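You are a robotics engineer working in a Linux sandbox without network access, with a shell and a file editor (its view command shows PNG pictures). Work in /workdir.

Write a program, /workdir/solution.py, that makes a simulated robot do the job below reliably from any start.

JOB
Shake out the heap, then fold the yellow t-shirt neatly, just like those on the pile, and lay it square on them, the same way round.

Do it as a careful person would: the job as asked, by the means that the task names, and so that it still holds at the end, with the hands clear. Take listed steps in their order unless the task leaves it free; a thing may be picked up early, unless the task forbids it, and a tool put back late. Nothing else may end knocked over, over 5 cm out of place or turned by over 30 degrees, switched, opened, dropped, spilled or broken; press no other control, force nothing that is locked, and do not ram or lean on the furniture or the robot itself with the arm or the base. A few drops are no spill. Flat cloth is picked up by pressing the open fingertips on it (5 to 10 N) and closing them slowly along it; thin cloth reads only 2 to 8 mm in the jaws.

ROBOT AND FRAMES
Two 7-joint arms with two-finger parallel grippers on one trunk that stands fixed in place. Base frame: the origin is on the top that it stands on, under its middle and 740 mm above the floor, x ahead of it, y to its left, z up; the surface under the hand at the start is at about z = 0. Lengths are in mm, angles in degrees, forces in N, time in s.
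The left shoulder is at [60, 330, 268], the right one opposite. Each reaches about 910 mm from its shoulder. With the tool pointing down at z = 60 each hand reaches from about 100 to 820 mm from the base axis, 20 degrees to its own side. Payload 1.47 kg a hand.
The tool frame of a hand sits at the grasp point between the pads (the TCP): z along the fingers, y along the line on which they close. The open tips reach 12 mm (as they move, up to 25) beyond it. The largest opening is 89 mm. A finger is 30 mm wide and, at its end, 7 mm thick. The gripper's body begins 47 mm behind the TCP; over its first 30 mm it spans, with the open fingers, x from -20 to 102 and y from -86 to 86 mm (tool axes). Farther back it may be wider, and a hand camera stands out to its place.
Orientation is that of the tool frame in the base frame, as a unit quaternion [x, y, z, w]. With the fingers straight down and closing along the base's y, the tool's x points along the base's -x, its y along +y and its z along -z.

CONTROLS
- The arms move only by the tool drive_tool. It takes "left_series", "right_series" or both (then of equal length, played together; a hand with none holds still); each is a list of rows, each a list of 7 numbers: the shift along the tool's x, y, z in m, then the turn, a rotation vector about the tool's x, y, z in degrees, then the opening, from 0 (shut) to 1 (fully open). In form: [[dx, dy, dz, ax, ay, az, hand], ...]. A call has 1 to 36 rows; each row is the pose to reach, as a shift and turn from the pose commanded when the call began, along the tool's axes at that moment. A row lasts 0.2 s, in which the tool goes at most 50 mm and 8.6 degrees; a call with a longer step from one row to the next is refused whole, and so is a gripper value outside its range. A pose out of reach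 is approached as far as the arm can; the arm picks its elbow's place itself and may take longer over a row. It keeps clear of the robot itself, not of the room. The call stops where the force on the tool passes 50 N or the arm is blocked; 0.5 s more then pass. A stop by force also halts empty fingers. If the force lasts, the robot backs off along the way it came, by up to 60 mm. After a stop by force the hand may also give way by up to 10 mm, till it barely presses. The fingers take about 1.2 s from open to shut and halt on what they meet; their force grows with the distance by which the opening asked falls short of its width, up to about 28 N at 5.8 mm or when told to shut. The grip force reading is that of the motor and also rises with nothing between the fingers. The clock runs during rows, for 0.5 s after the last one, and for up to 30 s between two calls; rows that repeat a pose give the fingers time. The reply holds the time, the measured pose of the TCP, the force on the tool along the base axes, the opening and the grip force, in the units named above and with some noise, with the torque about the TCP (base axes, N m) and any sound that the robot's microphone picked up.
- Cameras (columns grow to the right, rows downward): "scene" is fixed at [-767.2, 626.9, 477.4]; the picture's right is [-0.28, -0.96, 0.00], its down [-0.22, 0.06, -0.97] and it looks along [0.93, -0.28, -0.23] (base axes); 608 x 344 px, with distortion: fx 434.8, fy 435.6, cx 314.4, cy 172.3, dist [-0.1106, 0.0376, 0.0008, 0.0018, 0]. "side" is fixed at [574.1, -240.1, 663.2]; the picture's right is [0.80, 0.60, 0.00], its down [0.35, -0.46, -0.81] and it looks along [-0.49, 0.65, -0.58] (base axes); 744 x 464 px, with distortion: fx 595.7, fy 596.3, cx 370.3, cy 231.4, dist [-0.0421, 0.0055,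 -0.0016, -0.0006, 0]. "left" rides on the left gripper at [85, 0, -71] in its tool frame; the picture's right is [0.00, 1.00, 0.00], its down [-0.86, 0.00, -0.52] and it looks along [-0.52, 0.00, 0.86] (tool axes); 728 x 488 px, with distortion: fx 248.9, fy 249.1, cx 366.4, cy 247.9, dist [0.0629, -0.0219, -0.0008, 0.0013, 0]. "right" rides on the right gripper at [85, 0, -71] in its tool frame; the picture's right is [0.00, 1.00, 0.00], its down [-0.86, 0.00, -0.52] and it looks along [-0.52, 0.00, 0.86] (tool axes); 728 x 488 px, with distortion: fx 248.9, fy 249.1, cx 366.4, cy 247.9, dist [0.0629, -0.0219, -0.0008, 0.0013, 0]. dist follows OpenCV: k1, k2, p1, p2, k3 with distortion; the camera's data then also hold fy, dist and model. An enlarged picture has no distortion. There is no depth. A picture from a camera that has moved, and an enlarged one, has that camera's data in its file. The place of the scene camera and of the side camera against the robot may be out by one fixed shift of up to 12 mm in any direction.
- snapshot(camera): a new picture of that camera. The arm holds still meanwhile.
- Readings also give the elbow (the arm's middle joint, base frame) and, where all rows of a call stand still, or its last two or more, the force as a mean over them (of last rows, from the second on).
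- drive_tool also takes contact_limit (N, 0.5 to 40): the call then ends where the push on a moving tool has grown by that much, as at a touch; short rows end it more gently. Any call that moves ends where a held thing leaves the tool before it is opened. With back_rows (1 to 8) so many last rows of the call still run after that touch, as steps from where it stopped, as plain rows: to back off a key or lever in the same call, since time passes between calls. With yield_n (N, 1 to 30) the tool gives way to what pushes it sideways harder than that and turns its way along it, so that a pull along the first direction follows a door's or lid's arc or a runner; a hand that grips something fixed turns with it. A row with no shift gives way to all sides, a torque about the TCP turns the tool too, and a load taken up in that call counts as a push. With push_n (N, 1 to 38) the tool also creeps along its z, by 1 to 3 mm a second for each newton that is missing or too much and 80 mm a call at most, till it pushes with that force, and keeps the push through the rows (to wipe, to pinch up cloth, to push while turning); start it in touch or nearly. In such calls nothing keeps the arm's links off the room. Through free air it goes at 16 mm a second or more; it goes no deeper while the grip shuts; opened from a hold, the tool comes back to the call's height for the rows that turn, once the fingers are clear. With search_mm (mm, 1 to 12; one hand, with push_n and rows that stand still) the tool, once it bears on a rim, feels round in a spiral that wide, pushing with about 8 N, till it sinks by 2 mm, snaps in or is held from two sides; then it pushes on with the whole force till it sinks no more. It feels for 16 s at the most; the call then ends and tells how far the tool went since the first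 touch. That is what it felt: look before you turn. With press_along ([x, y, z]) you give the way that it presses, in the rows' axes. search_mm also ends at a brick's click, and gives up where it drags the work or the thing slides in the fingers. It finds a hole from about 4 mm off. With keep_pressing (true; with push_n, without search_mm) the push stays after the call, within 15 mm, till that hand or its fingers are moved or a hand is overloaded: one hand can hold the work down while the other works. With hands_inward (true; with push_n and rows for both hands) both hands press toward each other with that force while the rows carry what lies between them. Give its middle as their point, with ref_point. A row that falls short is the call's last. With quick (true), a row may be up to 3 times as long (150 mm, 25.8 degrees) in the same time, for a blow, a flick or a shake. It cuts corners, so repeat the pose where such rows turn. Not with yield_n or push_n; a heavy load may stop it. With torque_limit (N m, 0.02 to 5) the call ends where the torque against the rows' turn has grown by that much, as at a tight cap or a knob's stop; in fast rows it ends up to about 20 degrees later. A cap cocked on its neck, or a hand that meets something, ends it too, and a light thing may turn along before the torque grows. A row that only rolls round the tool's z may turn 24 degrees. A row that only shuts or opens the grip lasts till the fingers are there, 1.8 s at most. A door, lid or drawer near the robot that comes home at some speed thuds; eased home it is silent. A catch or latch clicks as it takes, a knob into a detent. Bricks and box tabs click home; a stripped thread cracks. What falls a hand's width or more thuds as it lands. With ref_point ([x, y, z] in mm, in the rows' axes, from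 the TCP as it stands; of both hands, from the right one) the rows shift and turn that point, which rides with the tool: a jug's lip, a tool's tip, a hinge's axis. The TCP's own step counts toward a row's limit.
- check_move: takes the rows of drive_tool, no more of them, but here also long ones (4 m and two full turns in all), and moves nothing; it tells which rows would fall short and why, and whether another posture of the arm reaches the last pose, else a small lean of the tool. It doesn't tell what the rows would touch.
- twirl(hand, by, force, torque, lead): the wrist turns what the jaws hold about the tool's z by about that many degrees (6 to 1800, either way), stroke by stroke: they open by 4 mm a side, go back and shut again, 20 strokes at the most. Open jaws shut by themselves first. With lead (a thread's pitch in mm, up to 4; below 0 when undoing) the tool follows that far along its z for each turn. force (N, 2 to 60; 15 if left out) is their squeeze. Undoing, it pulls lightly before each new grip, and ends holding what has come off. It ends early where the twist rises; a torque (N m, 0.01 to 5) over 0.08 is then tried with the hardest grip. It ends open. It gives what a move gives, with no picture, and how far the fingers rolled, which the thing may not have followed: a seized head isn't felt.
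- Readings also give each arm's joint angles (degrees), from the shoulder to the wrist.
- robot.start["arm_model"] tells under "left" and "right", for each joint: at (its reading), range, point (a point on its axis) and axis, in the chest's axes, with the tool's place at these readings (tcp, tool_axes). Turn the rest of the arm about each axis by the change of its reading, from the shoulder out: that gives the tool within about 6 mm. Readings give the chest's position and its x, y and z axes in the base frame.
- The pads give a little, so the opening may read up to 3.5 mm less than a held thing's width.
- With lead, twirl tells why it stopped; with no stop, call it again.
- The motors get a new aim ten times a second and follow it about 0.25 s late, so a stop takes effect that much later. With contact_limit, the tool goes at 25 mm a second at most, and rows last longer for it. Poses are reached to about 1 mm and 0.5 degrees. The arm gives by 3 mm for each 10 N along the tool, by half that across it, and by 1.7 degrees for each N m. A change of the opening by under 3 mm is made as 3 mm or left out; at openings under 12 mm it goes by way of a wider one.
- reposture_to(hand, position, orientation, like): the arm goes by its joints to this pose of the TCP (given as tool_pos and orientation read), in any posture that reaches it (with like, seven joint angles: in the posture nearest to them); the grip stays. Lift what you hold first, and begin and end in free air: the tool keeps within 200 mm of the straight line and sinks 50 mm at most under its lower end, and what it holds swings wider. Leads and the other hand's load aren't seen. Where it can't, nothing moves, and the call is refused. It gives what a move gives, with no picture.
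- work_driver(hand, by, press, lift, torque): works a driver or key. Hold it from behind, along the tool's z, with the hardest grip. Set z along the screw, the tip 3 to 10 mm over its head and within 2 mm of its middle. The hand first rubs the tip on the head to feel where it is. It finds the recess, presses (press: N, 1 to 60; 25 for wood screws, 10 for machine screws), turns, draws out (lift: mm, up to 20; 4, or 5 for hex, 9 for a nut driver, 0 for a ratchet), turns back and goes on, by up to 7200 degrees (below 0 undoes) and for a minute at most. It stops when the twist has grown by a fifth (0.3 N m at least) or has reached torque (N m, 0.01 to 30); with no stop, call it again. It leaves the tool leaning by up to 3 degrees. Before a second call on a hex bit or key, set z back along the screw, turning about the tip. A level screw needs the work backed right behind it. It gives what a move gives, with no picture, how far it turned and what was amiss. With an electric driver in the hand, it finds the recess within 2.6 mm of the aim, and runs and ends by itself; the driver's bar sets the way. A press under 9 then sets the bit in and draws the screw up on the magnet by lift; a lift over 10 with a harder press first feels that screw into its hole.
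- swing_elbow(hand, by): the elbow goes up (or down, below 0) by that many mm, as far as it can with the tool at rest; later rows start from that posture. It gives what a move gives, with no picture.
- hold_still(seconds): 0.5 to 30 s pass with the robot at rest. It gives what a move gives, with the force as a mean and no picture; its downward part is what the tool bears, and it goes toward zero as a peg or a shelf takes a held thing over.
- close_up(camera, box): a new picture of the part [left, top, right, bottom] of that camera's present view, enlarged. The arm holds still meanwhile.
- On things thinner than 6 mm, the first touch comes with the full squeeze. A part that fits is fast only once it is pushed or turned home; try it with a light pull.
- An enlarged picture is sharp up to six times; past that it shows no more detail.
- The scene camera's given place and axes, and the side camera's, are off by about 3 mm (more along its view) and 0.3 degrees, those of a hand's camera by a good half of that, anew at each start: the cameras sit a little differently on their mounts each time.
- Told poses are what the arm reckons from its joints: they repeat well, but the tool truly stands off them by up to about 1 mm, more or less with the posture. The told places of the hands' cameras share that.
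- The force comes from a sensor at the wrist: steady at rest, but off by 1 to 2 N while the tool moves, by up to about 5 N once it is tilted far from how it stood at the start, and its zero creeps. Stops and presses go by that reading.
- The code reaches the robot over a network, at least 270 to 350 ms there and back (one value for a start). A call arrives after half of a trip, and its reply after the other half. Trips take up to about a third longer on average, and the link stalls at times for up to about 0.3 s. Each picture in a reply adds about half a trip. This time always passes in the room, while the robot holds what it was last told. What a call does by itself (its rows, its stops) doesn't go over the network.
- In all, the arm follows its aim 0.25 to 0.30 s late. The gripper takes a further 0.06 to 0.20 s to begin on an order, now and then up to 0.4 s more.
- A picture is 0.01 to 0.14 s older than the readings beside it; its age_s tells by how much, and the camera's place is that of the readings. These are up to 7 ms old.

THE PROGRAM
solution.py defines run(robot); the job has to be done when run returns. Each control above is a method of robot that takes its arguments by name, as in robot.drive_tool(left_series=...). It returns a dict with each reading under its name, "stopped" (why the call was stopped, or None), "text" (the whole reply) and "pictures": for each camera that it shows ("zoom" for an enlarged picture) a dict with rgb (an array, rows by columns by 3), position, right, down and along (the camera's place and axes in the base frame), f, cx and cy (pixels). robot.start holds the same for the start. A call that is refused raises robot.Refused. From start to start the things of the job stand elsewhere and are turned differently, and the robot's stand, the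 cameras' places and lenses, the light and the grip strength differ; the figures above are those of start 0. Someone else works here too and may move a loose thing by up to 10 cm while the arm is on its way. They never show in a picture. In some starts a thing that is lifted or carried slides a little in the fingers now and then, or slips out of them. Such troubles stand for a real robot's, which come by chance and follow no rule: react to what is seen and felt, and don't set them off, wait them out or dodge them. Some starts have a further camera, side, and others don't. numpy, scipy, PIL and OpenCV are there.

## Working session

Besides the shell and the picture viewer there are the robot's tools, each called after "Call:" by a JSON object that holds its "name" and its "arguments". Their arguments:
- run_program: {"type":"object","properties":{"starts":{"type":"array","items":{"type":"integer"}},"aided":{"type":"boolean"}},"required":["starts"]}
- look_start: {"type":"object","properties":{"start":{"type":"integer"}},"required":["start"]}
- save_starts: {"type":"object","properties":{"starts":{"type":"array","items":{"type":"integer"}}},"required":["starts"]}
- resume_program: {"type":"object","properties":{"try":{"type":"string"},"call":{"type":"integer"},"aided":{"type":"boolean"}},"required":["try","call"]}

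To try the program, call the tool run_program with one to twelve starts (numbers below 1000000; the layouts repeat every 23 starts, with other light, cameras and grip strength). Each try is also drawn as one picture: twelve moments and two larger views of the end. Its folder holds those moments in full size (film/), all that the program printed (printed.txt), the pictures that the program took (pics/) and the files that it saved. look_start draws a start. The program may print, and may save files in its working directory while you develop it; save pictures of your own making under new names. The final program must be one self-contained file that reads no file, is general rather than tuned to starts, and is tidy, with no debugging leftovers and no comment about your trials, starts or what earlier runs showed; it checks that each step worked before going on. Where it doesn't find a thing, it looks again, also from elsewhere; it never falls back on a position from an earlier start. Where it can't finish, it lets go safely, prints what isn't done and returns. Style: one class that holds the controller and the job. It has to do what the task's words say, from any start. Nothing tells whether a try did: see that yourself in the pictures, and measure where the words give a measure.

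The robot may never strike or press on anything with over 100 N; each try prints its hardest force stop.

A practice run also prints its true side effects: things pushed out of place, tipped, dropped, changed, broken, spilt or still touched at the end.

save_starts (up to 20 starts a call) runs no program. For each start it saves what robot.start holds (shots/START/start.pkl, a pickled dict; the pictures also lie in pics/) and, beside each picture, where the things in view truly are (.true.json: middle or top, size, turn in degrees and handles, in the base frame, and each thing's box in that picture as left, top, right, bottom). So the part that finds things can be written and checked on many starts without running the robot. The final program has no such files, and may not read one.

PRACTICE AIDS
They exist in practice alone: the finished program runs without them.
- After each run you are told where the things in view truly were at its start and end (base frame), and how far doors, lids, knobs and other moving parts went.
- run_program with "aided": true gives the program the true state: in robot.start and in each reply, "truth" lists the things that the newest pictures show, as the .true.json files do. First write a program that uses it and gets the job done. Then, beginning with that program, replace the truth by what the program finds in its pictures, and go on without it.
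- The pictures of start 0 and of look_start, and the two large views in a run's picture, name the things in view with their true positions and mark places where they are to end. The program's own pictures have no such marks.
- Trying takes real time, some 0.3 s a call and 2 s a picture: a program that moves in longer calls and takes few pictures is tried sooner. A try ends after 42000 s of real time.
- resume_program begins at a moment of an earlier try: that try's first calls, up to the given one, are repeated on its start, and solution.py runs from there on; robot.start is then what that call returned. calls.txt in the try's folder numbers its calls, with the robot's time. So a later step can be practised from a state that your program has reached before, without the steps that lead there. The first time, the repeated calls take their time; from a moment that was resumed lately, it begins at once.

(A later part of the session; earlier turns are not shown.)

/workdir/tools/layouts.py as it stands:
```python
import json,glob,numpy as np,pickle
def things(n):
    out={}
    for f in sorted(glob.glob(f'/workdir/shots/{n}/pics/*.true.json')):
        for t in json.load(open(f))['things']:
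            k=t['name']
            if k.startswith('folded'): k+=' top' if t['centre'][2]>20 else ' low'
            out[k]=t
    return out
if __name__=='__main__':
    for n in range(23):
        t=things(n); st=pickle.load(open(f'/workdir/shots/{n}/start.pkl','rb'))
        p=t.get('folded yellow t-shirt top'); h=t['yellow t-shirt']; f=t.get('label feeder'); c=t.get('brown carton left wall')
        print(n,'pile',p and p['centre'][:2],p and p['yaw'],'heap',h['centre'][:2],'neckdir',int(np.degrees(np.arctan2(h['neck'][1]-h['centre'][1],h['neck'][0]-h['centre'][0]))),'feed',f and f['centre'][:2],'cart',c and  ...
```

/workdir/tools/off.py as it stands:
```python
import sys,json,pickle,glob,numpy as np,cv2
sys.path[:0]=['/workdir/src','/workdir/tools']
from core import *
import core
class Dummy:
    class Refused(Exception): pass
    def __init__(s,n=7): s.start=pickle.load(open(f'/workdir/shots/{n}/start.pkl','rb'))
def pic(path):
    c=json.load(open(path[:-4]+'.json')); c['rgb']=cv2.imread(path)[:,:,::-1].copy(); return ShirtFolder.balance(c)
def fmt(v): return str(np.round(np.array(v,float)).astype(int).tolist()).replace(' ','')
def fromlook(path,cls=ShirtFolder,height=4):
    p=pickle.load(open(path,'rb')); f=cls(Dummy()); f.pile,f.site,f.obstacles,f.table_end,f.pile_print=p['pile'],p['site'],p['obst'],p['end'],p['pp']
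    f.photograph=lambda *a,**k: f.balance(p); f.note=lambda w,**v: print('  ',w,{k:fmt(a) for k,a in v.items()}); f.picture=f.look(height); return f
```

```bash
cd /workdir && cat tools/fake.py && cat src/t1.py && cat mk.sh && cat src/dev.py
```

```text
import sys,time; sys.path.insert(0,'/workdir/tools')
from off import *
from layouts import things
class Fake(Dummy):
    def __init__(s,n):
        super().__init__(n); s.st={k:v for k,v in s.start.items() if k!='pictures'}; s.time=0
    def reposture_to(s,hand,position,orientation,like):
        s.st=dict(s.st); s.st[hand+'_tool_pos']=position; s.st[hand+'_orientation']=orientation; s.st['stopped']=None; s.hook('repo',like); return s.st
    def hold_still(s,seconds): return s.st
    def drive_tool(s,quick=False,**k):
        s.st=dict(s.st); s.st['stopped']=None
        st0=dict(s.st); n=len(k.get('left_series',k.get('right_series'))); assert n<=36
        for i in range(n):
            for h in HANDS:
                if h+'_series' not in k: continue
                row=np.array(k[h+'_series'][i]); prev=np.array(k[h+'_series'][i-1]) if i else np.zeros(7); m=3 if quick else 1
                assert length(row[:3]-prev[:3])<=0.05*m and np.degrees((Rotation.from_rotvec(prev[3:6],degrees=True).inv()*Rotation.from_rotvec(row[3:6],degrees=True)).magnitude())<=8.6*m
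                r=Rotation.from_quat(st0[h+'_orientation'])
                s.st[h+'_tool_pos']=(st0[h+'_tool_pos']+r.apply(row[:3]*1000)).tolist(); s.st[h+'_orientation']=(r*Rotation.from_rotvec(row[3:6],degrees=True)).as_quat().tolist(); s.st[h+'_gripper_width']=max(4,row[6]*89)
            s.time+=0.2; s.hook('push' if 'push_n' in k else 'row',None)
        s.time+=0.9
        return s.st
FLAT=[(0,52),(14,0),(0,-52),(35,-135),(70,-185),(160,-178),(150,-146),(415,-157),(415,157),(150,146),(160,178),(70,185),(35,135)]
def dense(P):
    P=np.array(P,float); return np.concatenate([np.linspace(a,b,int(length(a-b))+2) for a,b in zip(P,np.roll(P,-1,0))])
def setup(n):
    r=Fake(n); f=ShirtFolder(r); t=things(n); p=t['folded yellow t-shirt top']; fy=t['label feeder']['centre'][1]
    f.table_end=np.array([719,fy+645.]); f.pile=(np.array([*p['centre'][:2],p['yaw']+90]),np.array([108,90.]),36); f.pile_print=f.pile[0]
    f.obstacles=[(np.array([526,fy-20,0.]),np.array([60,80.]),78),(np.array([498,fy-20,0.]),np.array([60,58.]),78),(np.array([327,fy-260,0.]),np.array([97,170.]),8)]
    f.site=f.choose_site(); f.follow_pile=lambda *a,**k:None; f.find_dragged_hem=lambda fr:250
    def photo(x,y,box=None):
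        f.park(RIGHT); f.travel({LEFT:f.goal(LEFT,(x-62,y,380),(12,0),0)})
    f.photograph=photo
    return r,f,t
def shape(f,P,frame=None):
    f.outline=np.round(to_base(f.site if frame is None else frame,dense(P))).astype(np.int32); f.shirt=f.paint(f.outline)
def trial(n,only=None,verbose=False):
    r,f,t=setup(n); rec=[]
    def hook(kind,like):
        f.state=r.st; S={h:f.spheres(h,*f.pose(h)) for h in HANDS}; row={'kind':kind}
        for h in HANDS:
            c,reach=S[h]; tip,rot=f.pose(h); z=rot.apply([0,0,1]); q=f.posture(h,tip,rot)
            own=(length(c[0,FINGERS:HAND_PARTS,None]-c[0,None,-4:])-RADII[-4:]-RADII[FINGERS:HAND_PARTS,None]).min()
            row[h]=dict(tip=tip,lean=np.degrees(np.arccos(min(1,-z[2]))),to=bearing(z),side=np.degrees(np.arcsin(abs(rot.apply([0,1,0])[2]))),room=f.room_gaps(c).min(),own=own,reach=reach[0],j6=q[5],j7=abs(q[6]))
        row['apart']=(length(S[LEFT][0][0][:,None]-S[RIGHT][0][0])-RADII-RADII[:,None]).min(); rec.append(row)
    r.hook=hook; print(n,'site',fmt(f.site),'pile',fmt(f.pile[0]))
    hem=lambda u,w:{h:to_base(f.site,(u,SIDE[h]*w)) for h in HANDS}
    c=np.array([*t['yellow t-shirt']['centre'][:2],0]); strip=[(0,52),(14,0),(0,-52),(20,-93),(415,-93),(415,93),(20,93)]
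    pk=np.append(to_base(f.site,(230,0)),f.site[2])
    from types import SimpleNamespace as NS
    def pair(a,b):
        a,b=to_base(f.site,a),to_base(f.site,b); d=(a-b)/length(a-b)
        return {LEFT:NS(point=a,grip=np.append(a-20*d,0),chance=1),RIGHT:NS(point=b,grip=np.append(b+20*d,0),chance=1)}
    acts=[('heap',[(90,90),(-90,90),(-90,-90),(90,-90)],c,lambda:f.shake_heap(f.heap_middle())),('tip',FLAT,None,lambda:f.shake_by_corner(pair((380,20),(0,0))[LEFT])),('diag',FLAT,None,lambda:f.shake_by_pair(pair((440,55),(-20,-60)))),
     ('slv',FLAT,None,lambda:f.shake_by_pair(pair((10,170),(300,-20)))),('hemL',FLAT,None,lambda:f.shake_by_hem(pair((320,160),(10,160)))),('hemR',FLAT,None,lambda:f.shake_by_hem(pair((320,-160),(10,-160)))),('hemN',FLAT,None,lambda:f.shake_by_hem(pair((0,157),(0,-157)))),('hem',FLAT,None,lambda:f.shake_by_hem(pair((415,157),(415,-157)))),('turn',FLAT,None,lambda:f.turn_over(f.site,415)),
     ('right',FLAT,None,lambda:f.fold_side(f.site,415,-1,94)),('left',FLAT,None,lambda:f.fold_side(f.site,415,1,94)),('half',strip,None,lambda:f.fold_in_half(f.site,415,224)),
     ('stack',[(112,94),(112,-94),(-112,-94),(-112,94)],pk,lambda:f.stack(pk,np.array([112,94.])))]
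    for name,P,fr,act in acts:
        if only and name not in only: continue
        f.photograph(485,f.site[1]+40); rec.clear(); shape(f,P,fr); t0=time.time(); T=r.time; err=''
        try: act()
        except f.Setback as e: err='!!'+str(e); f.held.clear()
        if not rec: print(name,err); continue
        push=[x for x in rec if x['kind']=='push']
        print(f' {name:5} {r.time-T:2.0f}s cpu{time.time()-t0:.1f} apart{min(x["apart"] for x in rec):4.0f} '+' | '.join(f"room{min(x[h]['room'] for x in rec):4.0f} own{min(x[h]['own'] for x in rec):4.0f} reach{min(x[h]['reach'] for x in rec):4.0f}-{max(x[h]['reach'] for x in rec):3.0f} lean{max(x[h]['lean'] for x in rec):3.0f} j6{min(x[h]['j6'] for x in rec):4.0f} j7{max(x[h]['j7'] for x in rec):4.0f} p{push[0][h]['lean'] if push else -1:3.0f}/{push[0][h]['side'] if push else -1:2.0f}" for h in HANDS),err)
        if verbose:
            for x in rec: print('    ',x['kind'],round(x['apart']),*(f"{fmt(x[h]['tip'])} {x[h]['lean']:.0f}>{x[h]['to']:.0f} room{x[h]['room']:.0f} own{x[h]['own']:.0f} re{x[h]['reach']:.0f} j6 {x[h]['j6']:.0f}" for h in HANDS))
if __name__=='__main__':
    ns=[int(a) for a in sys.argv[1].split(',')]
    for n in ns:
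        if len(sys.argv)>2 and sys.argv[2]=='site': r,f,t=setup(n); print(n,fmt(f.site),fmt(f.pile[0]),end=' ; ')
        else: trial(n,sys.argv[2].split(',') if len(sys.argv)>2 and sys.argv[2]!='all' else None,len(sys.argv)>3)
CAP=8200
def script(d):
    spread,look,check=d.spread,d.look,d.check_stack
    def spread2():
        d.spreading=True; r=spread(); d.spreading=False; return r
    def look2(*a,**k):
        p=look(*a,**k)
        if d.spreading and time.time()-d.t0>CAP: d.measure_flat(); raise KeyError('cap')
        return p
    def check2(mark):
        try: check(mark)
        finally: d.draw('end',d.pile[2]+18,False); d.truth(); side_view(d,[*d.pile[0][:2],40],'pile')
    d.spread,d.look,d.check_stack=spread2,look2,check2
    d.run()
#!/bin/sh
cd /workdir; cat src/core.py src/dev.py $1 > solution.py; python3 -c "import ast;ast.parse(open('solution.py').read())"


# ------------------------------------------------------------------ development wrapper
import time, os, traceback, pickle
def fmt(v):
    if isinstance(v,(tuple,list)) and any(isinstance(a,np.ndarray) for a in v): return '('+' '.join(fmt(a) for a in v)+')'
    if isinstance(v,dict): return '{'+' '.join(f'{k[0] if k in HANDS else k}:{fmt(a)}' for k,a in v.items())+'}'
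    try:
        a=np.array(v,float); return str(np.round(a).astype(int).tolist()).replace(' ','') if a.ndim else f'{float(a):.1f}'
    except Exception: return str(v)
class Dev(ShirtFolder):
    def __init__(s,robot):
        s.t0=time.time(); s.n=0; s.k=0; s.f=open('log.txt','w'); s.im=None; super().__init__(robot)
    def out(s,t): s.f.write(f"[{s.n} {s.state['time_s']:.0f}s r{time.time()-s.t0:.0f}] {t}\n"); s.f.flush()
    def note(s,what,**v):
        if what=='corners':
            if s.im is not None:
                P=lambda p:tuple(np.round(np.asarray(p[:2])-MAP_CORNER).astype(int).tolist())
                for q in s.outline[v['stitching']>0.04]: cv2.circle(s.im,P(q),2,(255,0,255),-1)
                for c in v['corners']: cv2.circle(s.im,P(c.point),int(2+16*c.chance),(0,0,0) if c.held else (255,255,255),2)
                s.flush()
            return s.out('# corners '+' '.join(f"{fmt(c.point)}{c.chance:.2f}{'*'*c.held}" for c in v['corners'] if c.chance>.1)+f" hem={v['hem']}")
        s.out('# '+what+' '+' '.join(f'{k}={fmt(a)}' for k,a in v.items()))
    def call(s,control,**a):
        s.n+=1
        try: r=super().call(control,**a)
        except s.Setback as e: s.show(control+' !! '+str(e)); raise
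        if control not in('close_up','snapshot'):
            extra=' '.join(k for k in a if k in('quick','push_n','contact_limit'))
            txt=' | '.join(l[:160] for l in r['text'].split('\n') if 'reach' in l[:150] or 'sound' in l[:30] or 'heard' in l[:60])
            s.show(control[:5]+' '+extra+' '+(r.get('stopped') or '')[:90]+txt)
        return r
    def show(s,t):
        st=s.state
        s.out('  '+' '.join(f"{h[0]}{fmt(s.tip(h))}t{np.degrees(np.arccos(min(1,-s.pose(h)[1].apply([0,0,1])[2]))):.0f} F{length(st[h+'_contact_force']):.0f} w{s.width(h)}" for h in HANDS)+' '+' '.join(fmt(st[h+'_joint angles']) for h in HANDS)+' '+t)
    def truth(s):
        t=s.state.get('truth'); t=t.get('things',[]) if isinstance(t,dict) else t or []
        for x in t:
            if x['name']=='yellow t-shirt' and s.im is not None:
                for c,col in zip(x['own_corners']+[x['neck']],[(0,0,255)]*2+[(255,0,0)]*2+[(0,160,0)]): cv2.drawMarker(s.im,tuple(np.round(np.array(c[:2])-MAP_CORNER).astype(int).tolist()),col,1,10,2)
                s.flush()
            if x['name']=='yellow t-shirt': s.note('truth',own=x['own_corners'],neck=x['neck'],open=str(x['lies_open']),top=x['top_z'])
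            if x['name'].startswith('folded') and x['centre'][2]>20: s.note('truepile',c=x['centre'],yaw=x['yaw']+90)
    def photograph(s,*a,**k):
        p=super().photograph(*a,**k); s.last=p; return p
    def draw(s,tag,height=4,outline=True):
        s.flush(); v=s.top_view(s.last,height); s.im=np.ascontiguousarray(np.clip(v*170,0,255).astype(np.uint8)[:,:,::-1]); s.k+=1; s.tag=f'v{s.k:02d}_{tag}'
        P=lambda p:np.round(np.asarray(p)-MAP_CORNER).astype(np.int32)
        for fr,half,h in s.obstacles+([s.pile] if s.pile else []): cv2.polylines(s.im,[P(to_base(fr,half*[(1,1),(1,-1),(-1,-1),(-1,1)]))],True,(255,0,0),1)
        if s.site is not None: cv2.polylines(s.im,[P(to_base(s.site,[(0,55),(40,140),(415,157),(415,-157),(40,-140),(0,-55)]))],True,(255,255,0),1)
        s.flush()
    def flush(s):
        if s.im is None: return
        y=int(s.table_end[1]) if np.isfinite(s.table_end[1]) else 730
        if 'end' in s.tag: y+=70
        im=np.ascontiguousarray(s.im[max(y-780+400,0):y+350,100:730].transpose(1,0,2)[::-1,::-1]); cv2.imwrite(s.tag+'.jpg',im,[1,92])
    def look(s,*a,**k):
        p=super().look(*a,**k); s.draw('look',*a,**k); s.note('look '+s.tag,area=s.shirt.sum()/1000,print=s.shirt_print); s.truth()
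        pickle.dump({k:v for k,v in p.items() if k!='balanced'}|{'pile':s.pile,'site':s.site,'obst':s.obstacles,'end':s.table_end,'pp':s.pile_print,'held':s.last_held},open(s.tag+'.pkl','wb')); return p
    def pinch(s,grips,*a,**k):
        s.note('pinch',g=grips)
        if s.im is not None:
            for h,g in grips.items():
                c=g[0][:2]-MAP_CORNER; d=heading(g[2]+90)*k.get('opening',40)/2
                cv2.line(s.im,tuple(np.round(c-d).astype(int).tolist()),tuple(np.round(c+d).astype(int).tolist()),(0,200,0) if h==LEFT else (255,0,255),3)
            s.flush()
        return super().pinch(grips,*a,**k)
    def recover(s,e): s.note('setback '+str(e)); return super().recover(e)
    def survey(s):
        super().survey(); s.note('survey',end=s.table_end,pile=s.pile,mark=s.pile_print,site=s.site,obst=' '.join(fmt(o) for o in s.obstacles)); s.truth(); s.draw('pile',s.pile[2])
def _wrap(name):
    def f(s,*a,**k):
        s.note('>> '+name); return getattr(ShirtFolder,name)(s,*a,**k)
    setattr(Dev,name,f)
for _n in dir(ShirtFolder):
    if _n.startswith(('pat','shake_','turn_','fold_','set_','stack','carry','mend')): _wrap(_n)
def variant(tag):
    for k in range(50):
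        try: os.mkdir(f'/workdir/exp/claims/{tag}_{k}'); return k
        except FileExistsError: pass
def script(d): d.run()
def run(robot):
    d=Dev(robot)
    try: script(d)
    except Exception: d.out(traceback.format_exc()); print(traceback.format_exc().strip().split('\n')[-1][-80:])
    d.out('end')
def load(d,path):
    p=pickle.load(open('/workdir/runs/'+path+'_look.pkl','rb')); d.pile,d.site,d.obstacles,d.table_end,d.pile_print,d.last_held=p['pile'],p['site'],p['obst'],p['end'],p['pp'],p['held']
def filming(d,cams=('left','scene'),split=True,size=170):
    """take pictures after every drive call (and every stop of a move)"""
    call,move=d.call,d.move; d.shots=0; d.film=True
    def shoot():
        d.shots+=1; c=(d.tip(RIGHT)+d.tip(LEFT))/2 if d.focus is None else d.focus; ims=[]
        for cam in cams:
            if cam in HANDS: p=call('close_up',camera=cam,box=[114,60,614,394])['pictures']['zoom']
            else:
                q=d.robot.start['pictures'].get(cam) if not hasattr(d,'cams') else d.cams.get(cam)
                if q is None: d.cams=getattr(d,'cams',{}); q=d.cams[cam]=call('snapshot',camera=cam)['pictures'][cam]
                r=np.array([q['right'],q['down'],q['along']])@(np.array(c)-q['position']); x,y=q['cx']+q['f']*r[0]/r[2],q['cy']+q['f']*r[1]/r[2]; h=q['f']*size/r[2]; H,W=q['rgb'].shape[:2]
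                x=np.clip(x,1.5*h,W-1.5*h); y=np.clip(y,h,H-h)
                p=call('close_up',camera=cam,box=[int(max(x-1.5*h,0)),int(max(y-h,0)),int(min(x+1.5*h,W)),int(min(y+h,H))])['pictures']['zoom']
            ims.append(cv2.resize(p['rgb'][:,:,::-1],(390,260),interpolation=cv2.INTER_AREA))
        im=np.ascontiguousarray(np.vstack(ims)); cv2.putText(im,str(d.shots),(3,16),0,0.6,(0,0,255),2); cv2.imwrite(f'f{d.shots:02d}.jpg',im); d.note(f'shot {d.shots}')
    def call2(control,**a):
        r=call(control,**a)
        if control=='drive_tool' and d.film and min(d.tip(h)[2] for h in HANDS)<getattr(d,"zfilm",400) and (d.held or d.washeld): shoot()
        d.washeld=3 if d.held else max(d.washeld-1,0)
        return r
    def move2(*stops,**k):
        if split and d.film and d.held:
            for s in stops: r=move(s,**k)
            return r
        return move(*stops,**k)
    d.call,d.move,d.washeld,d.focus=call2,move2,0,None
def side_view(d,c,name,size=170):
    d.park(RIGHT); d.shots=getattr(d,'shots',0)+1
    d.cams=getattr(d,'cams',{}); q=d.cams.get('scene')
    if q is None: q=d.cams['scene']=d.call('snapshot',camera='scene')['pictures']['scene']
    r=np.array([q['right'],q['down'],q['along']])@(np.array(c)-q['position']); x,y=q['cx']+q['f']*r[0]/r[2],q['cy']+q['f']*r[1]/r[2]; h=q['f']*size/r[2]/1.5; H,W=q['rgb'].shape[:2]
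    x=np.clip(x,1.5*h,W-1.5*h); y=np.clip(y,h,H-h)
    p=d.call('close_up',camera='scene',box=[int(max(x-1.5*h,0)),int(max(y-h,0)),int(min(x+1.5*h,W)),int(min(y+h,H))])['pictures']['zoom']
    im=np.ascontiguousarray(cv2.resize(p['rgb'][:,:,::-1],(390,260),interpolation=cv2.INTER_AREA)); cv2.putText(im,name,(3,16),0,0.6,(0,0,255),2); cv2.imwrite(f'f{d.shots:02d}.jpg',im)
```

```bash
cd /workdir && sed -n 1,420p src/core.py
```

```text
"""Shake out a t-shirt, fold it like those on the pile and lay it on them.

Lengths are in mm, angles in degrees. A frame is (x, y, heading) on the table, with u along
the heading and v to its left. A box is (frame, half sizes, height). A hand is placed by its
fingertips, by the heading of its camera's side and by its lean: the way and the angle by
which the fingers tip from straight down.
"""
import itertools
from types import SimpleNamespace

import cv2
import numpy as np
from scipy.ndimage import binary_dilation, gaussian_filter1d, grey_closing, map_coordinates
from scipy.signal import find_peaks
from scipy.spatial.transform import Rotation

LEFT, RIGHT = HANDS = "left", "right"
SIDE = {LEFT: 1, RIGHT: -1}
OTHER = {LEFT: RIGHT, RIGHT: LEFT}

# The robot.
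SHOULDER = {hand: np.array([60.0, 330.0 * SIDE[hand], 268.0]) for hand in HANDS}
UPPER_ARM, FOREARM, WRIST_OFFSET, WRIST_TO_TIP, TCP_TO_TIP = 298.0, 351.0, 76.0, 270.0, 23.0
FULL_OPENING = 89.0
EMPTY_OPENING = 0.8
PARK = {LEFT: (340, 370, 330), RIGHT: (350, -300, 300)}
# Spheres that cover a hand: x, y, z from the fingertips, radius, and y per mm of opening.
HAND_SPHERES = np.array([
    (0, 5, -18, 16, 0.5), (0, -5, -18, 16, -0.5), (0, 24, -70, 20, 0.5), (0, -24, -70, 20, -0.5),
    (84, 0, -88, 24, 0), (-52, 0, -122, 28, 0), (-52, 0, -150, 28, 0), (0, 0, -100, 40, 0),
    (0, 0, -145, 42, 0), (0, 0, -190, 50, 0), (0, 0, -235, 55, 0), (0, 0, -280, 55, 0)])
FINGERS, HAND_PARTS = 2, len(HAND_SPHERES)
RADII = np.r_[HAND_SPHERES[:, 3], 60, 55, 55, 70, 115, 60, 60, 65, 65, 65]
ELBOW = RADII.argmax()
ARM_MARGINS = np.where(np.arange(len(RADII)) < HAND_PARTS, 12, 28)
LEANS = np.array([lean for lean in itertools.product(range(-65, 66, 5), repeat=2)
                  if np.hypot(*lean) <= 66], float)

# A t-shirt, roughly; the folds go by what is measured.
SHIRT_LENGTH, HEM_WIDTH, HEM_TO_PRINT = 415.0, 315.0, 290.0

# Top views have one pixel to the mm: column and row are x and y from this corner.
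MAP_CORNER, MAP_SIZE = np.array([0, -400]), (820, 1250)


def heading(angle):
    return np.array([np.cos(np.radians(angle)), np.sin(np.radians(angle))])


def bearing(vector):
    return float(np.degrees(np.arctan2(vector[1], vector[0])))


def wrap(angle):
    return (angle + 180) % 360 - 180


def length(vectors):
    return np.linalg.norm(vectors, axis=-1)


def to_base(frame, points):
    return frame[:2] + np.asarray(points) @ [heading(frame[2]), heading(frame[2] + 90)]


def to_frame(frame, points):
    return (np.asarray(points) - frame[:2]) @ np.c_[heading(frame[2]), heading(frame[2] + 90)]


def spot(frame, u, v, z):
    return np.append(to_base(frame, (u, v)), z)


def box_gap(box, points):
    """Distance of 3D points from a box that stands on the table; below zero inside it."""
    frame, half, height = box
    beyond = np.concatenate([np.abs(to_frame(frame, points[..., :2])) - half,
                             points[..., 2:] - height], axis=-1)
    return length(np.maximum(beyond, 0)) + np.minimum(beyond.max(axis=-1), 0)


def tool_rotation(lean, camera):
    tipping = np.asarray(lean, float) @ [[0, -1, 0], [1, 0, 0]]
    upright = Rotation.from_euler("xz", [180, camera], degrees=True)
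    return Rotation.from_rotvec(tipping, degrees=True) * upright


class ShirtFolder:
    class Setback(Exception):
        """A step did not come out as it should."""

    def __init__(self, robot):
        self.robot = robot
        self.state = robot.start
        self.opening = {hand: self.width(hand) for hand in HANDS}
        self.aim = {hand: (np.zeros(2), 0.0) for hand in HANDS}
        self.held = set()
        self.table_end = np.array([np.inf, np.inf])
        self.obstacles = []
        self.pile = self.pile_print = self.site = None
        self.shirt = self.outline = self.shade = self.shirt_print = self.prints = None
        self.last_held, self.missed = [], []
        self.on_pile = False

    # ---------------------------------------------------------------- arm model

    def width(self, hand):
        return self.state[hand + "_gripper_width"]

    def pose(self, hand):
        rotation = Rotation.from_quat(self.state[hand + "_orientation"])
        return self.state[hand + "_tool_pos"] + rotation.apply([0, 0, TCP_TO_TIP]), rotation

    def tip(self, hand):
        return self.pose(hand)[0]

    def spheres(self, hand, tip, rotation):
        """Centres of the spheres round hand and arm (elbow up), and the wrist's distance."""
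        axes = rotation.as_matrix().reshape(-1, 3, 3)
        local = HAND_SPHERES[:, :3] + np.outer(HAND_SPHERES[:, 4] * self.opening[hand], [0, 1, 0])
        parts = np.reshape(tip, (-1, 1, 3)) + np.einsum("nij,kj->nki", axes, local)
        along = axes[:, :, 2]
        flange = tip - WRIST_TO_TIP * along - SHOULDER[hand]
        radial = flange * [1, 1, 0] / length(flange[:, :2])[:, None]
        outward = radial - along * (radial * along).sum(axis=1, keepdims=True)
        wrist = flange - WRIST_OFFSET * outward / length(outward)[:, None]
        reach = length(wrist)[:, None]
        upward = (wrist * radial).sum(axis=1, keepdims=True) * [0, 0, 1] - wrist[:, 2:] * radial
        share = np.clip((UPPER_ARM**2 - FOREARM**2 + reach**2) / (2 * reach), -UPPER_ARM, UPPER_ARM)
        elbow = (share * wrist + np.sqrt(UPPER_ARM**2 - share**2) * upward) / reach
        arm = [wrist + part * (elbow - wrist) for part in (0, 0.25, 0.5, 0.75, 1)]
        arm += [elbow * part for part in (0.67, 0.33, 0)]
        arm += [np.broadcast_to([0, 0, drop], elbow.shape) for drop in (-100, -200)]
        return np.concatenate([parts, SHOULDER[hand] + np.stack(arm, axis=1)], axis=1), reach[:, 0]

    def room_gaps(self, centres):
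        """How far each sphere is from the walls, the table and the things on it."""
        gaps = (self.table_end + (8, 0) - centres[..., :2]).min(axis=-1)
        gaps[:, ELBOW] -= 25
        gaps[:, FINGERS:] = np.minimum(gaps[:, FINGERS:], centres[:, FINGERS:, 2])
        for box in self.obstacles:
            gaps = np.minimum(gaps, box_gap(box, centres) - 5)
        if self.pile is not None:
            gaps[:, FINGERS:] = np.minimum(gaps, box_gap(self.pile, centres))[:, FINGERS:]
        return gaps - RADII

    def choose_lean(self, hand, goal, other=None, level=False):
        """The lean nearest to the goal's that is in reach and clear of all, and its cost."""
        tip, wish, camera = goal
        leans = wish + LEANS
        centres, reach = self.spheres(hand, tip, tool_rotation(leans, camera))
        own = length(centres[:, FINGERS:HAND_PARTS, None] - centres[:, None, -4:])
        own = (own - RADII[-4:]).min(axis=2) - RADII[FINGERS:HAND_PARTS]
        lack = np.maximum(8 - self.room_gaps(centres), 0).sum(axis=1)
        lack += np.maximum(10 - own, 0).sum(axis=1) / 2
        lack += 2 * np.maximum(reach - 628, 0) + np.maximum(185 - reach, 0)
        if other is not None:
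            apart = length(centres[:, :-4, None] - other) - RADII - RADII[:-4, None]
            lack += (np.maximum(ARM_MARGINS, ARM_MARGINS[:-4, None]) - apart).max(axis=(1, 2)).clip(0)
        cost = length(LEANS) + 3 * lack + 5 * np.maximum(length(leans) - 70, 0)
        if level:
            cost += 2 * np.abs(LEANS @ heading(camera + 90))
        best = cost.argmin()
        return leans[best], cost[best]

    def plan(self, goals, level=False):
        """Poses for goals {hand: (tip, wished lean, camera)} that suit each other."""
        poses = {hand: self.pose(hand) for hand in HANDS if hand not in goals}
        for hand in list(goals) if len(goals) == 1 else (LEFT, RIGHT, LEFT):
            other = poses.get(OTHER[hand])
            if other is not None:
                other = self.spheres(OTHER[hand], *other)[0][0]
            lean, _ = self.choose_lean(hand, goals[hand], other, level)
            poses[hand] = goals[hand][0], tool_rotation(lean, goals[hand][2])
        return {hand: poses[hand] for hand in goals}

    @staticmethod
    def posture(hand, tip, rotation):
        """Joint angles that reach a pose with the elbow up and the arm in one plane."""
        along = rotation.apply([0, 0, 1])
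        flange = tip - WRIST_TO_TIP * along - SHOULDER[hand]
        way = bearing(flange)
        pitch = bearing((-along[2], along[:2] @ heading(way)))
        wrist = (length(flange[:2]), flange[2]) - WRIST_OFFSET * heading(pitch)
        bend = (wrist @ wrist - UPPER_ARM**2 - FOREARM**2) / (2 * UPPER_ARM * FOREARM)
        bend = np.degrees(np.arccos(np.clip(bend, -1, 1)))
        shoulder = bearing(wrist[::-1]) - bearing((UPPER_ARM, 0) + FOREARM * heading(bend)) - 10
        elbow = bend + 23
        roll = bearing((tool_rotation(pitch * heading(way), way).inv() * rotation).apply([1, 0, 0]))
        side = SIDE[hand]
        angles = -side * way, shoulder, 0, elbow, 0, 180 - pitch - shoulder - elbow, -side * roll
        return [float(angle) for angle in angles]

    # ---------------------------------------------------------------- moving

    def call(self, control, **arguments):
        try:
            reply = getattr(self.robot, control)(**arguments)
        except self.robot.Refused as refusal:
            raise self.Setback(f"{control} was refused: {refusal}") from None
        if "left_tool_pos" in reply:
            self.state = reply
        for hand in sorted(self.held):
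            if self.width(hand) < EMPTY_OPENING:
                raise self.Setback(f"the cloth slipped from the {hand} hand")
        return reply

    def glide(self, stops, pace=45.0, **options):
        """Go straight through stops {hand: (tip, rotation, opening)}; True if a touch ended it."""
        poses = {hand: self.pose(hand) for hand in stops[0]}
        rows = []
        for stop in stops:
            turns = {hand: (poses[hand][1].inv() * stop[hand][1]).as_rotvec() for hand in stop}
            count = max(max(length(stop[hand][0] - poses[hand][0]) / pace,
                            np.degrees(length(turns[hand])) / 8) for hand in stop)
            for part in np.linspace(0, 1, max(int(np.ceil(count)), 1) + 1)[1:]:
                rows.append({hand: (tip + part * (stop[hand][0] - tip),
                                    rotation * Rotation.from_rotvec(part * turns[hand]),
                                    stop[hand][2]) for hand, (tip, rotation) in poses.items()})
            poses = {hand: stop[hand][:2] for hand in stop}
        self.guard(rows)
        for first in range(0, len(rows), 36):
            part = rows[first:first + 36]
            series = {hand + "_series": self.series(hand, part) for hand in poses}
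            self.opening.update({hand: part[-1][hand][2] for hand in poses})
            stopped = self.call("drive_tool", **series, **options)["stopped"]
            if stopped and "contact_limit" in options:
                return True
            if stopped:
                raise self.Setback(stopped)
            for hand in poses:
                if "push_n" not in options and length(self.tip(hand) - part[-1][hand][0]) > 15:
                    raise self.Setback(f"the {hand} hand fell short")
        return False

    def series(self, hand, rows):
        start = np.array(self.state[hand + "_tool_pos"])
        back = self.pose(hand)[1].inv()
        return [[*(back.apply(tip - rotation.apply([0, 0, TCP_TO_TIP]) - start) / 1000).tolist(),
                 *(back * rotation).as_rotvec(degrees=True).tolist(),
                 float(np.clip(opening / FULL_OPENING, 0, 1))]
                for tip, rotation, opening in (row[hand] for row in rows)]

    def guard(self, rows):
        """Refuse rows that would take a hand into the other, a wall, the table or a thing on it."""
        parts = {}
        for hand in HANDS:
            tips, rotations = zip(self.pose(hand), *(row[hand][:2] for row in rows if hand in row))
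            centres, _ = self.spheres(hand, np.array(tips), Rotation.concatenate(rotations))
            gaps = self.room_gaps(centres)[:, :HAND_PARTS].min(axis=1)
            if gaps.min() < min(gaps[0] - 2, -8):
                raise self.Setback(f"no room for the {hand} hand")
            parts[hand] = centres[:, :HAND_PARTS]
        gaps = length(parts[LEFT][:, :, None] - parts[RIGHT][:, None]) - RADII[:HAND_PARTS]
        gaps = (gaps.min(axis=2) - RADII[:HAND_PARTS]).min(axis=1)
        if gaps.min() < min(gaps[0] - 2, -4):
            raise self.Setback("the hands would meet")

    def goal(self, hand, tip, lean=(0, 0), camera=None):
        camera = self.aim[hand][1] if camera is None else camera
        return np.array(tip, float), np.array(lean, float), float(camera)

    def move(self, *stops, pace=45.0, **options):
        """Go through stops {hand: (tip[, lean[, camera]])}, leaning the hands as they need."""
        last = {hand: (self.tip(hand), *self.aim[hand]) for hand in stops[0]}
        poses = []
        for stop in stops:
            goals = {hand: self.goal(hand, *stop[hand]) for hand in stop}
            count = max(max(length(goals[hand][0] - last[hand][0]) / 130,
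                            abs(goals[hand][2] - last[hand][2]) / 45) for hand in stop)
            for part in np.linspace(0, 1, max(int(np.ceil(count)), 1) + 1)[1:]:
                between = {hand: [a + part * (b - a) for a, b in zip(last[hand], goals[hand])]
                           for hand in stop}
                poses.append({hand: (*pose, self.opening[hand])
                              for hand, pose in self.plan(between).items()})
            self.aim.update({hand: goal[1:] for hand, goal in goals.items()})
            last = goals
        return self.glide(poses, pace, **options)

    def nudge(self, *shifts, opening=None, pace=45.0, **options):
        """Go through shifts {hand: vector} from where the hands are, without turning them."""
        stops = [{hand: (self.tip(hand) + vector, self.pose(hand)[1],
                         self.opening[hand] if opening is None else opening)
                  for hand, vector in shift.items()} for shift in shifts]
        return self.glide(stops, pace, **options)

    def travel(self, goals):
        """Take empty hands through free air to goals, which also straightens their arms."""
        for hand, (tip, rotation) in self.plan(goals).items():
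            now, turned = self.pose(hand)
            if length(tip - now) < 3 and (turned.inv() * rotation).magnitude() < 0.03:
                continue
            self.call("reposture_to", hand=hand, orientation=rotation.as_quat().tolist(),
                      position=(tip - rotation.apply([0, 0, TCP_TO_TIP])).tolist(),
                      like=self.posture(hand, tip, rotation))
            self.aim[hand] = goals[hand][1:]
            if length(self.tip(hand) - tip) > 15:
                raise self.Setback(f"the {hand} hand fell short")

    def park(self, hand):
        self.travel({hand: self.goal(hand, PARK[hand], camera=0)})

    def free_air(self, points, height):
        """Places near points {hand: point} where the hands can turn as they like."""
        shift = np.minimum(self.table_end - (190, 160) - np.max([*points.values()], axis=0)[:2], 0)
        ways = {hand: point[:2] + shift - SHOULDER[hand][:2] for hand, point in points.items()}
        return {hand: np.append(SHOULDER[hand][:2] + way * np.clip(length(way), 260, 800) / length(way), height)
                for hand, way in ways.items()}

    # ---------------------------------------------------------------- handling cloth

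    def choose_grip(self, hand, point, cameras, lean=(0, 0)):
        """The goal at a point with the camera heading that leaves the hand most at ease."""
        outward = bearing(point[:2] - SHOULDER[hand][:2])
        goals = [self.goal(hand, point, lean, camera) for camera in cameras
                 if abs(camera - outward) < 160]
        if not goals:
            raise self.Setback(f"the {hand} hand cannot turn that far")
        return min(goals, key=lambda goal: self.choose_lean(hand, goal, level=True)[1]
                   + abs(goal[2] - cameras[0]) / 8)

    def resting(self, goals, opening):
        """A stop at goals for which the lowest corner of the open fingertips is at their height."""
        self.opening.update({hand: opening for hand in goals})
        return {hand: (tip + (0, 0, np.abs(rotation.as_matrix()[2, :2]) @ (12, opening / 2 + 5)),
                       rotation, opening)
                for hand, (tip, rotation) in self.plan(goals, level=True).items()}

    @staticmethod
    def raised(stop, height):
        return {hand: (tip + (0, 0, height), *rest) for hand, (tip, *rest) in stop.items()}

    def approach(self, goals, opening):
        """Bring empty hands to a place above their goals."""
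        starts = self.free_air({hand: goal[0] for hand, goal in goals.items()}, 190)
        self.travel({hand: (starts[hand], *goal[1:]) for hand, goal in goals.items()})
        self.opening.update({hand: opening for hand in goals})
        self.move({hand: (goal[0] + (0, 0, 95), *goal[1:]) for hand, goal in goals.items()})

    def pinch(self, grips, opening=40.0, slide=None, feel=False):
        """Press the open fingertips on the cloth at grips {hand: goal} and close them on it."""
        hands = [hand for hand in HANDS if hand in grips]
        self.missed += [grips[hand][0][:2] for hand in hands]
        self.approach({hand: grips[hand] for hand in hands}, opening)
        for _ in range(3):
            stop = self.raised(self.resting({hand: grips[hand] for hand in hands}, opening), 7)
            self.glide([stop], pace=30, **({"contact_limit": 5} if feel else {}))
            shut = [{}, {}]
            for hand in hands:
                closing = heading(grips[hand][2] + 90)
                shift = closing * (closing @ slide[hand] if slide else 0)
                shut[0][hand] = *self.pose(hand), opening
                shut[1][hand] = self.tip(hand) + np.append(shift, 0), self.pose(hand)[1], 0
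            self.glide(shut, push_n=8)
            self.held.update(hand for hand in hands if self.width(hand) >= EMPTY_OPENING)
            hands = [hand for hand in hands if hand not in self.held]
            if not hands:
                self.missed.clear()
                return
            opening += 10
            self.nudge({hand: (0, 0, 20) for hand in hands})
            self.nudge({hand: (0, 0, 0) for hand in hands}, opening=opening)
        raise self.Setback("the fingers closed on nothing")

    def pat(self, frame, points, height=0.0):
        """Press lumps flat with the left fingertips at points (u, v), as deep as felt at the first."""
        goals = [{LEFT: self.goal(LEFT, spot(frame, u, v, height), camera=frame[2])} for u, v in points]
        self.approach(goals[0], 30)
        stops = [self.resting(goal, 30) for goal in goals]
        self.glide([self.raised(stops[0], 30)])
        self.glide(stops[:1], contact_limit=7)
        self.nudge({LEFT: (0, 0, 0)}, {LEFT: (0, 0, 0)}, push_n=7)
        floor = self.tip(LEFT)[2] - stops[0][LEFT][0][2]
        self.note("floor", z=floor)
        self.glide([self.raised(stop, floor + up) for stop in stops for up in (36, 0, 0, 36, 36)][3:])
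        self.rise([LEFT])

    def release(self, ways=None, opening=22.0):
        """Let the cloth go, slip the fingers off it along ways {hand: 2D} and rise."""
        hands = sorted(self.held)
        self.held.clear()
        ways = {hand: np.append(ways[hand] if ways else (0, 0), 0) for hand in hands}
        self.nudge({hand: (0, 0, 0) for hand in hands}, opening=opening)
        self.move(*({hand: (self.tip(hand) + off * ways[hand] + (0, 0, up), self.aim[hand][0])
                     for hand in hands} for off, up in ((18, 14), (22, 45))), pace=20)
        self.rise(hands)

    def rise(self, hands):
        """Take empty hands up and away from the walls, the right one first."""
        self.move({hand: (self.tip(hand) + (0, 0, 70), self.aim[hand][0] / 2) for hand in hands})
        for hand in sorted(hands, reverse=True):
            self.opening[hand] = FULL_OPENING
            self.move({hand: (self.free_air({hand: self.tip(hand)}, max(self.tip(hand)[2], 190))[hand],)})
            if hand == RIGHT:
                self.park(RIGHT)

    def shake(self):
        beats = [{hand: (0, 0, z) for hand in sorted(self.held)} for z in (-70, -70, 0, 0) * 2]
        self.nudge(*beats, pace=140, quick=True)

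    def stretch(self, most):
        """Draw the hands apart until the cloth is taut or spans the most; return its span."""
        across = self.tip(LEFT) - self.tip(RIGHT)
        span = length(across)
        if span > most - 8:
            return span
        shift = {hand: SIDE[hand] * across / span * (most - span) / 2 for hand in HANDS}
        taut = self.nudge(shift, pace=3, contact_limit=2.5)
        return length(self.tip(LEFT) - self.tip(RIGHT)) - 10 * taut

    def set_down(self):
        """Draw what is still held out over the site and take both hands away."""
        self.held = {hand for hand in self.held if self.width(hand) >= EMPTY_OPENING}
        carrier = min(self.held, default=None)
        idle = [hand for hand in HANDS if hand != carrier]
        self.held -= set(idle)
        self.nudge({hand: (0, 0, 0) for hand in idle}, opening=30)
        if carrier == RIGHT:
            self.move(self.lifted(max(self.tip(RIGHT)[2], 150)),
                      {RIGHT: (spot(self.site, 60, -180, 480), (0, 0), self.site[2])})
```

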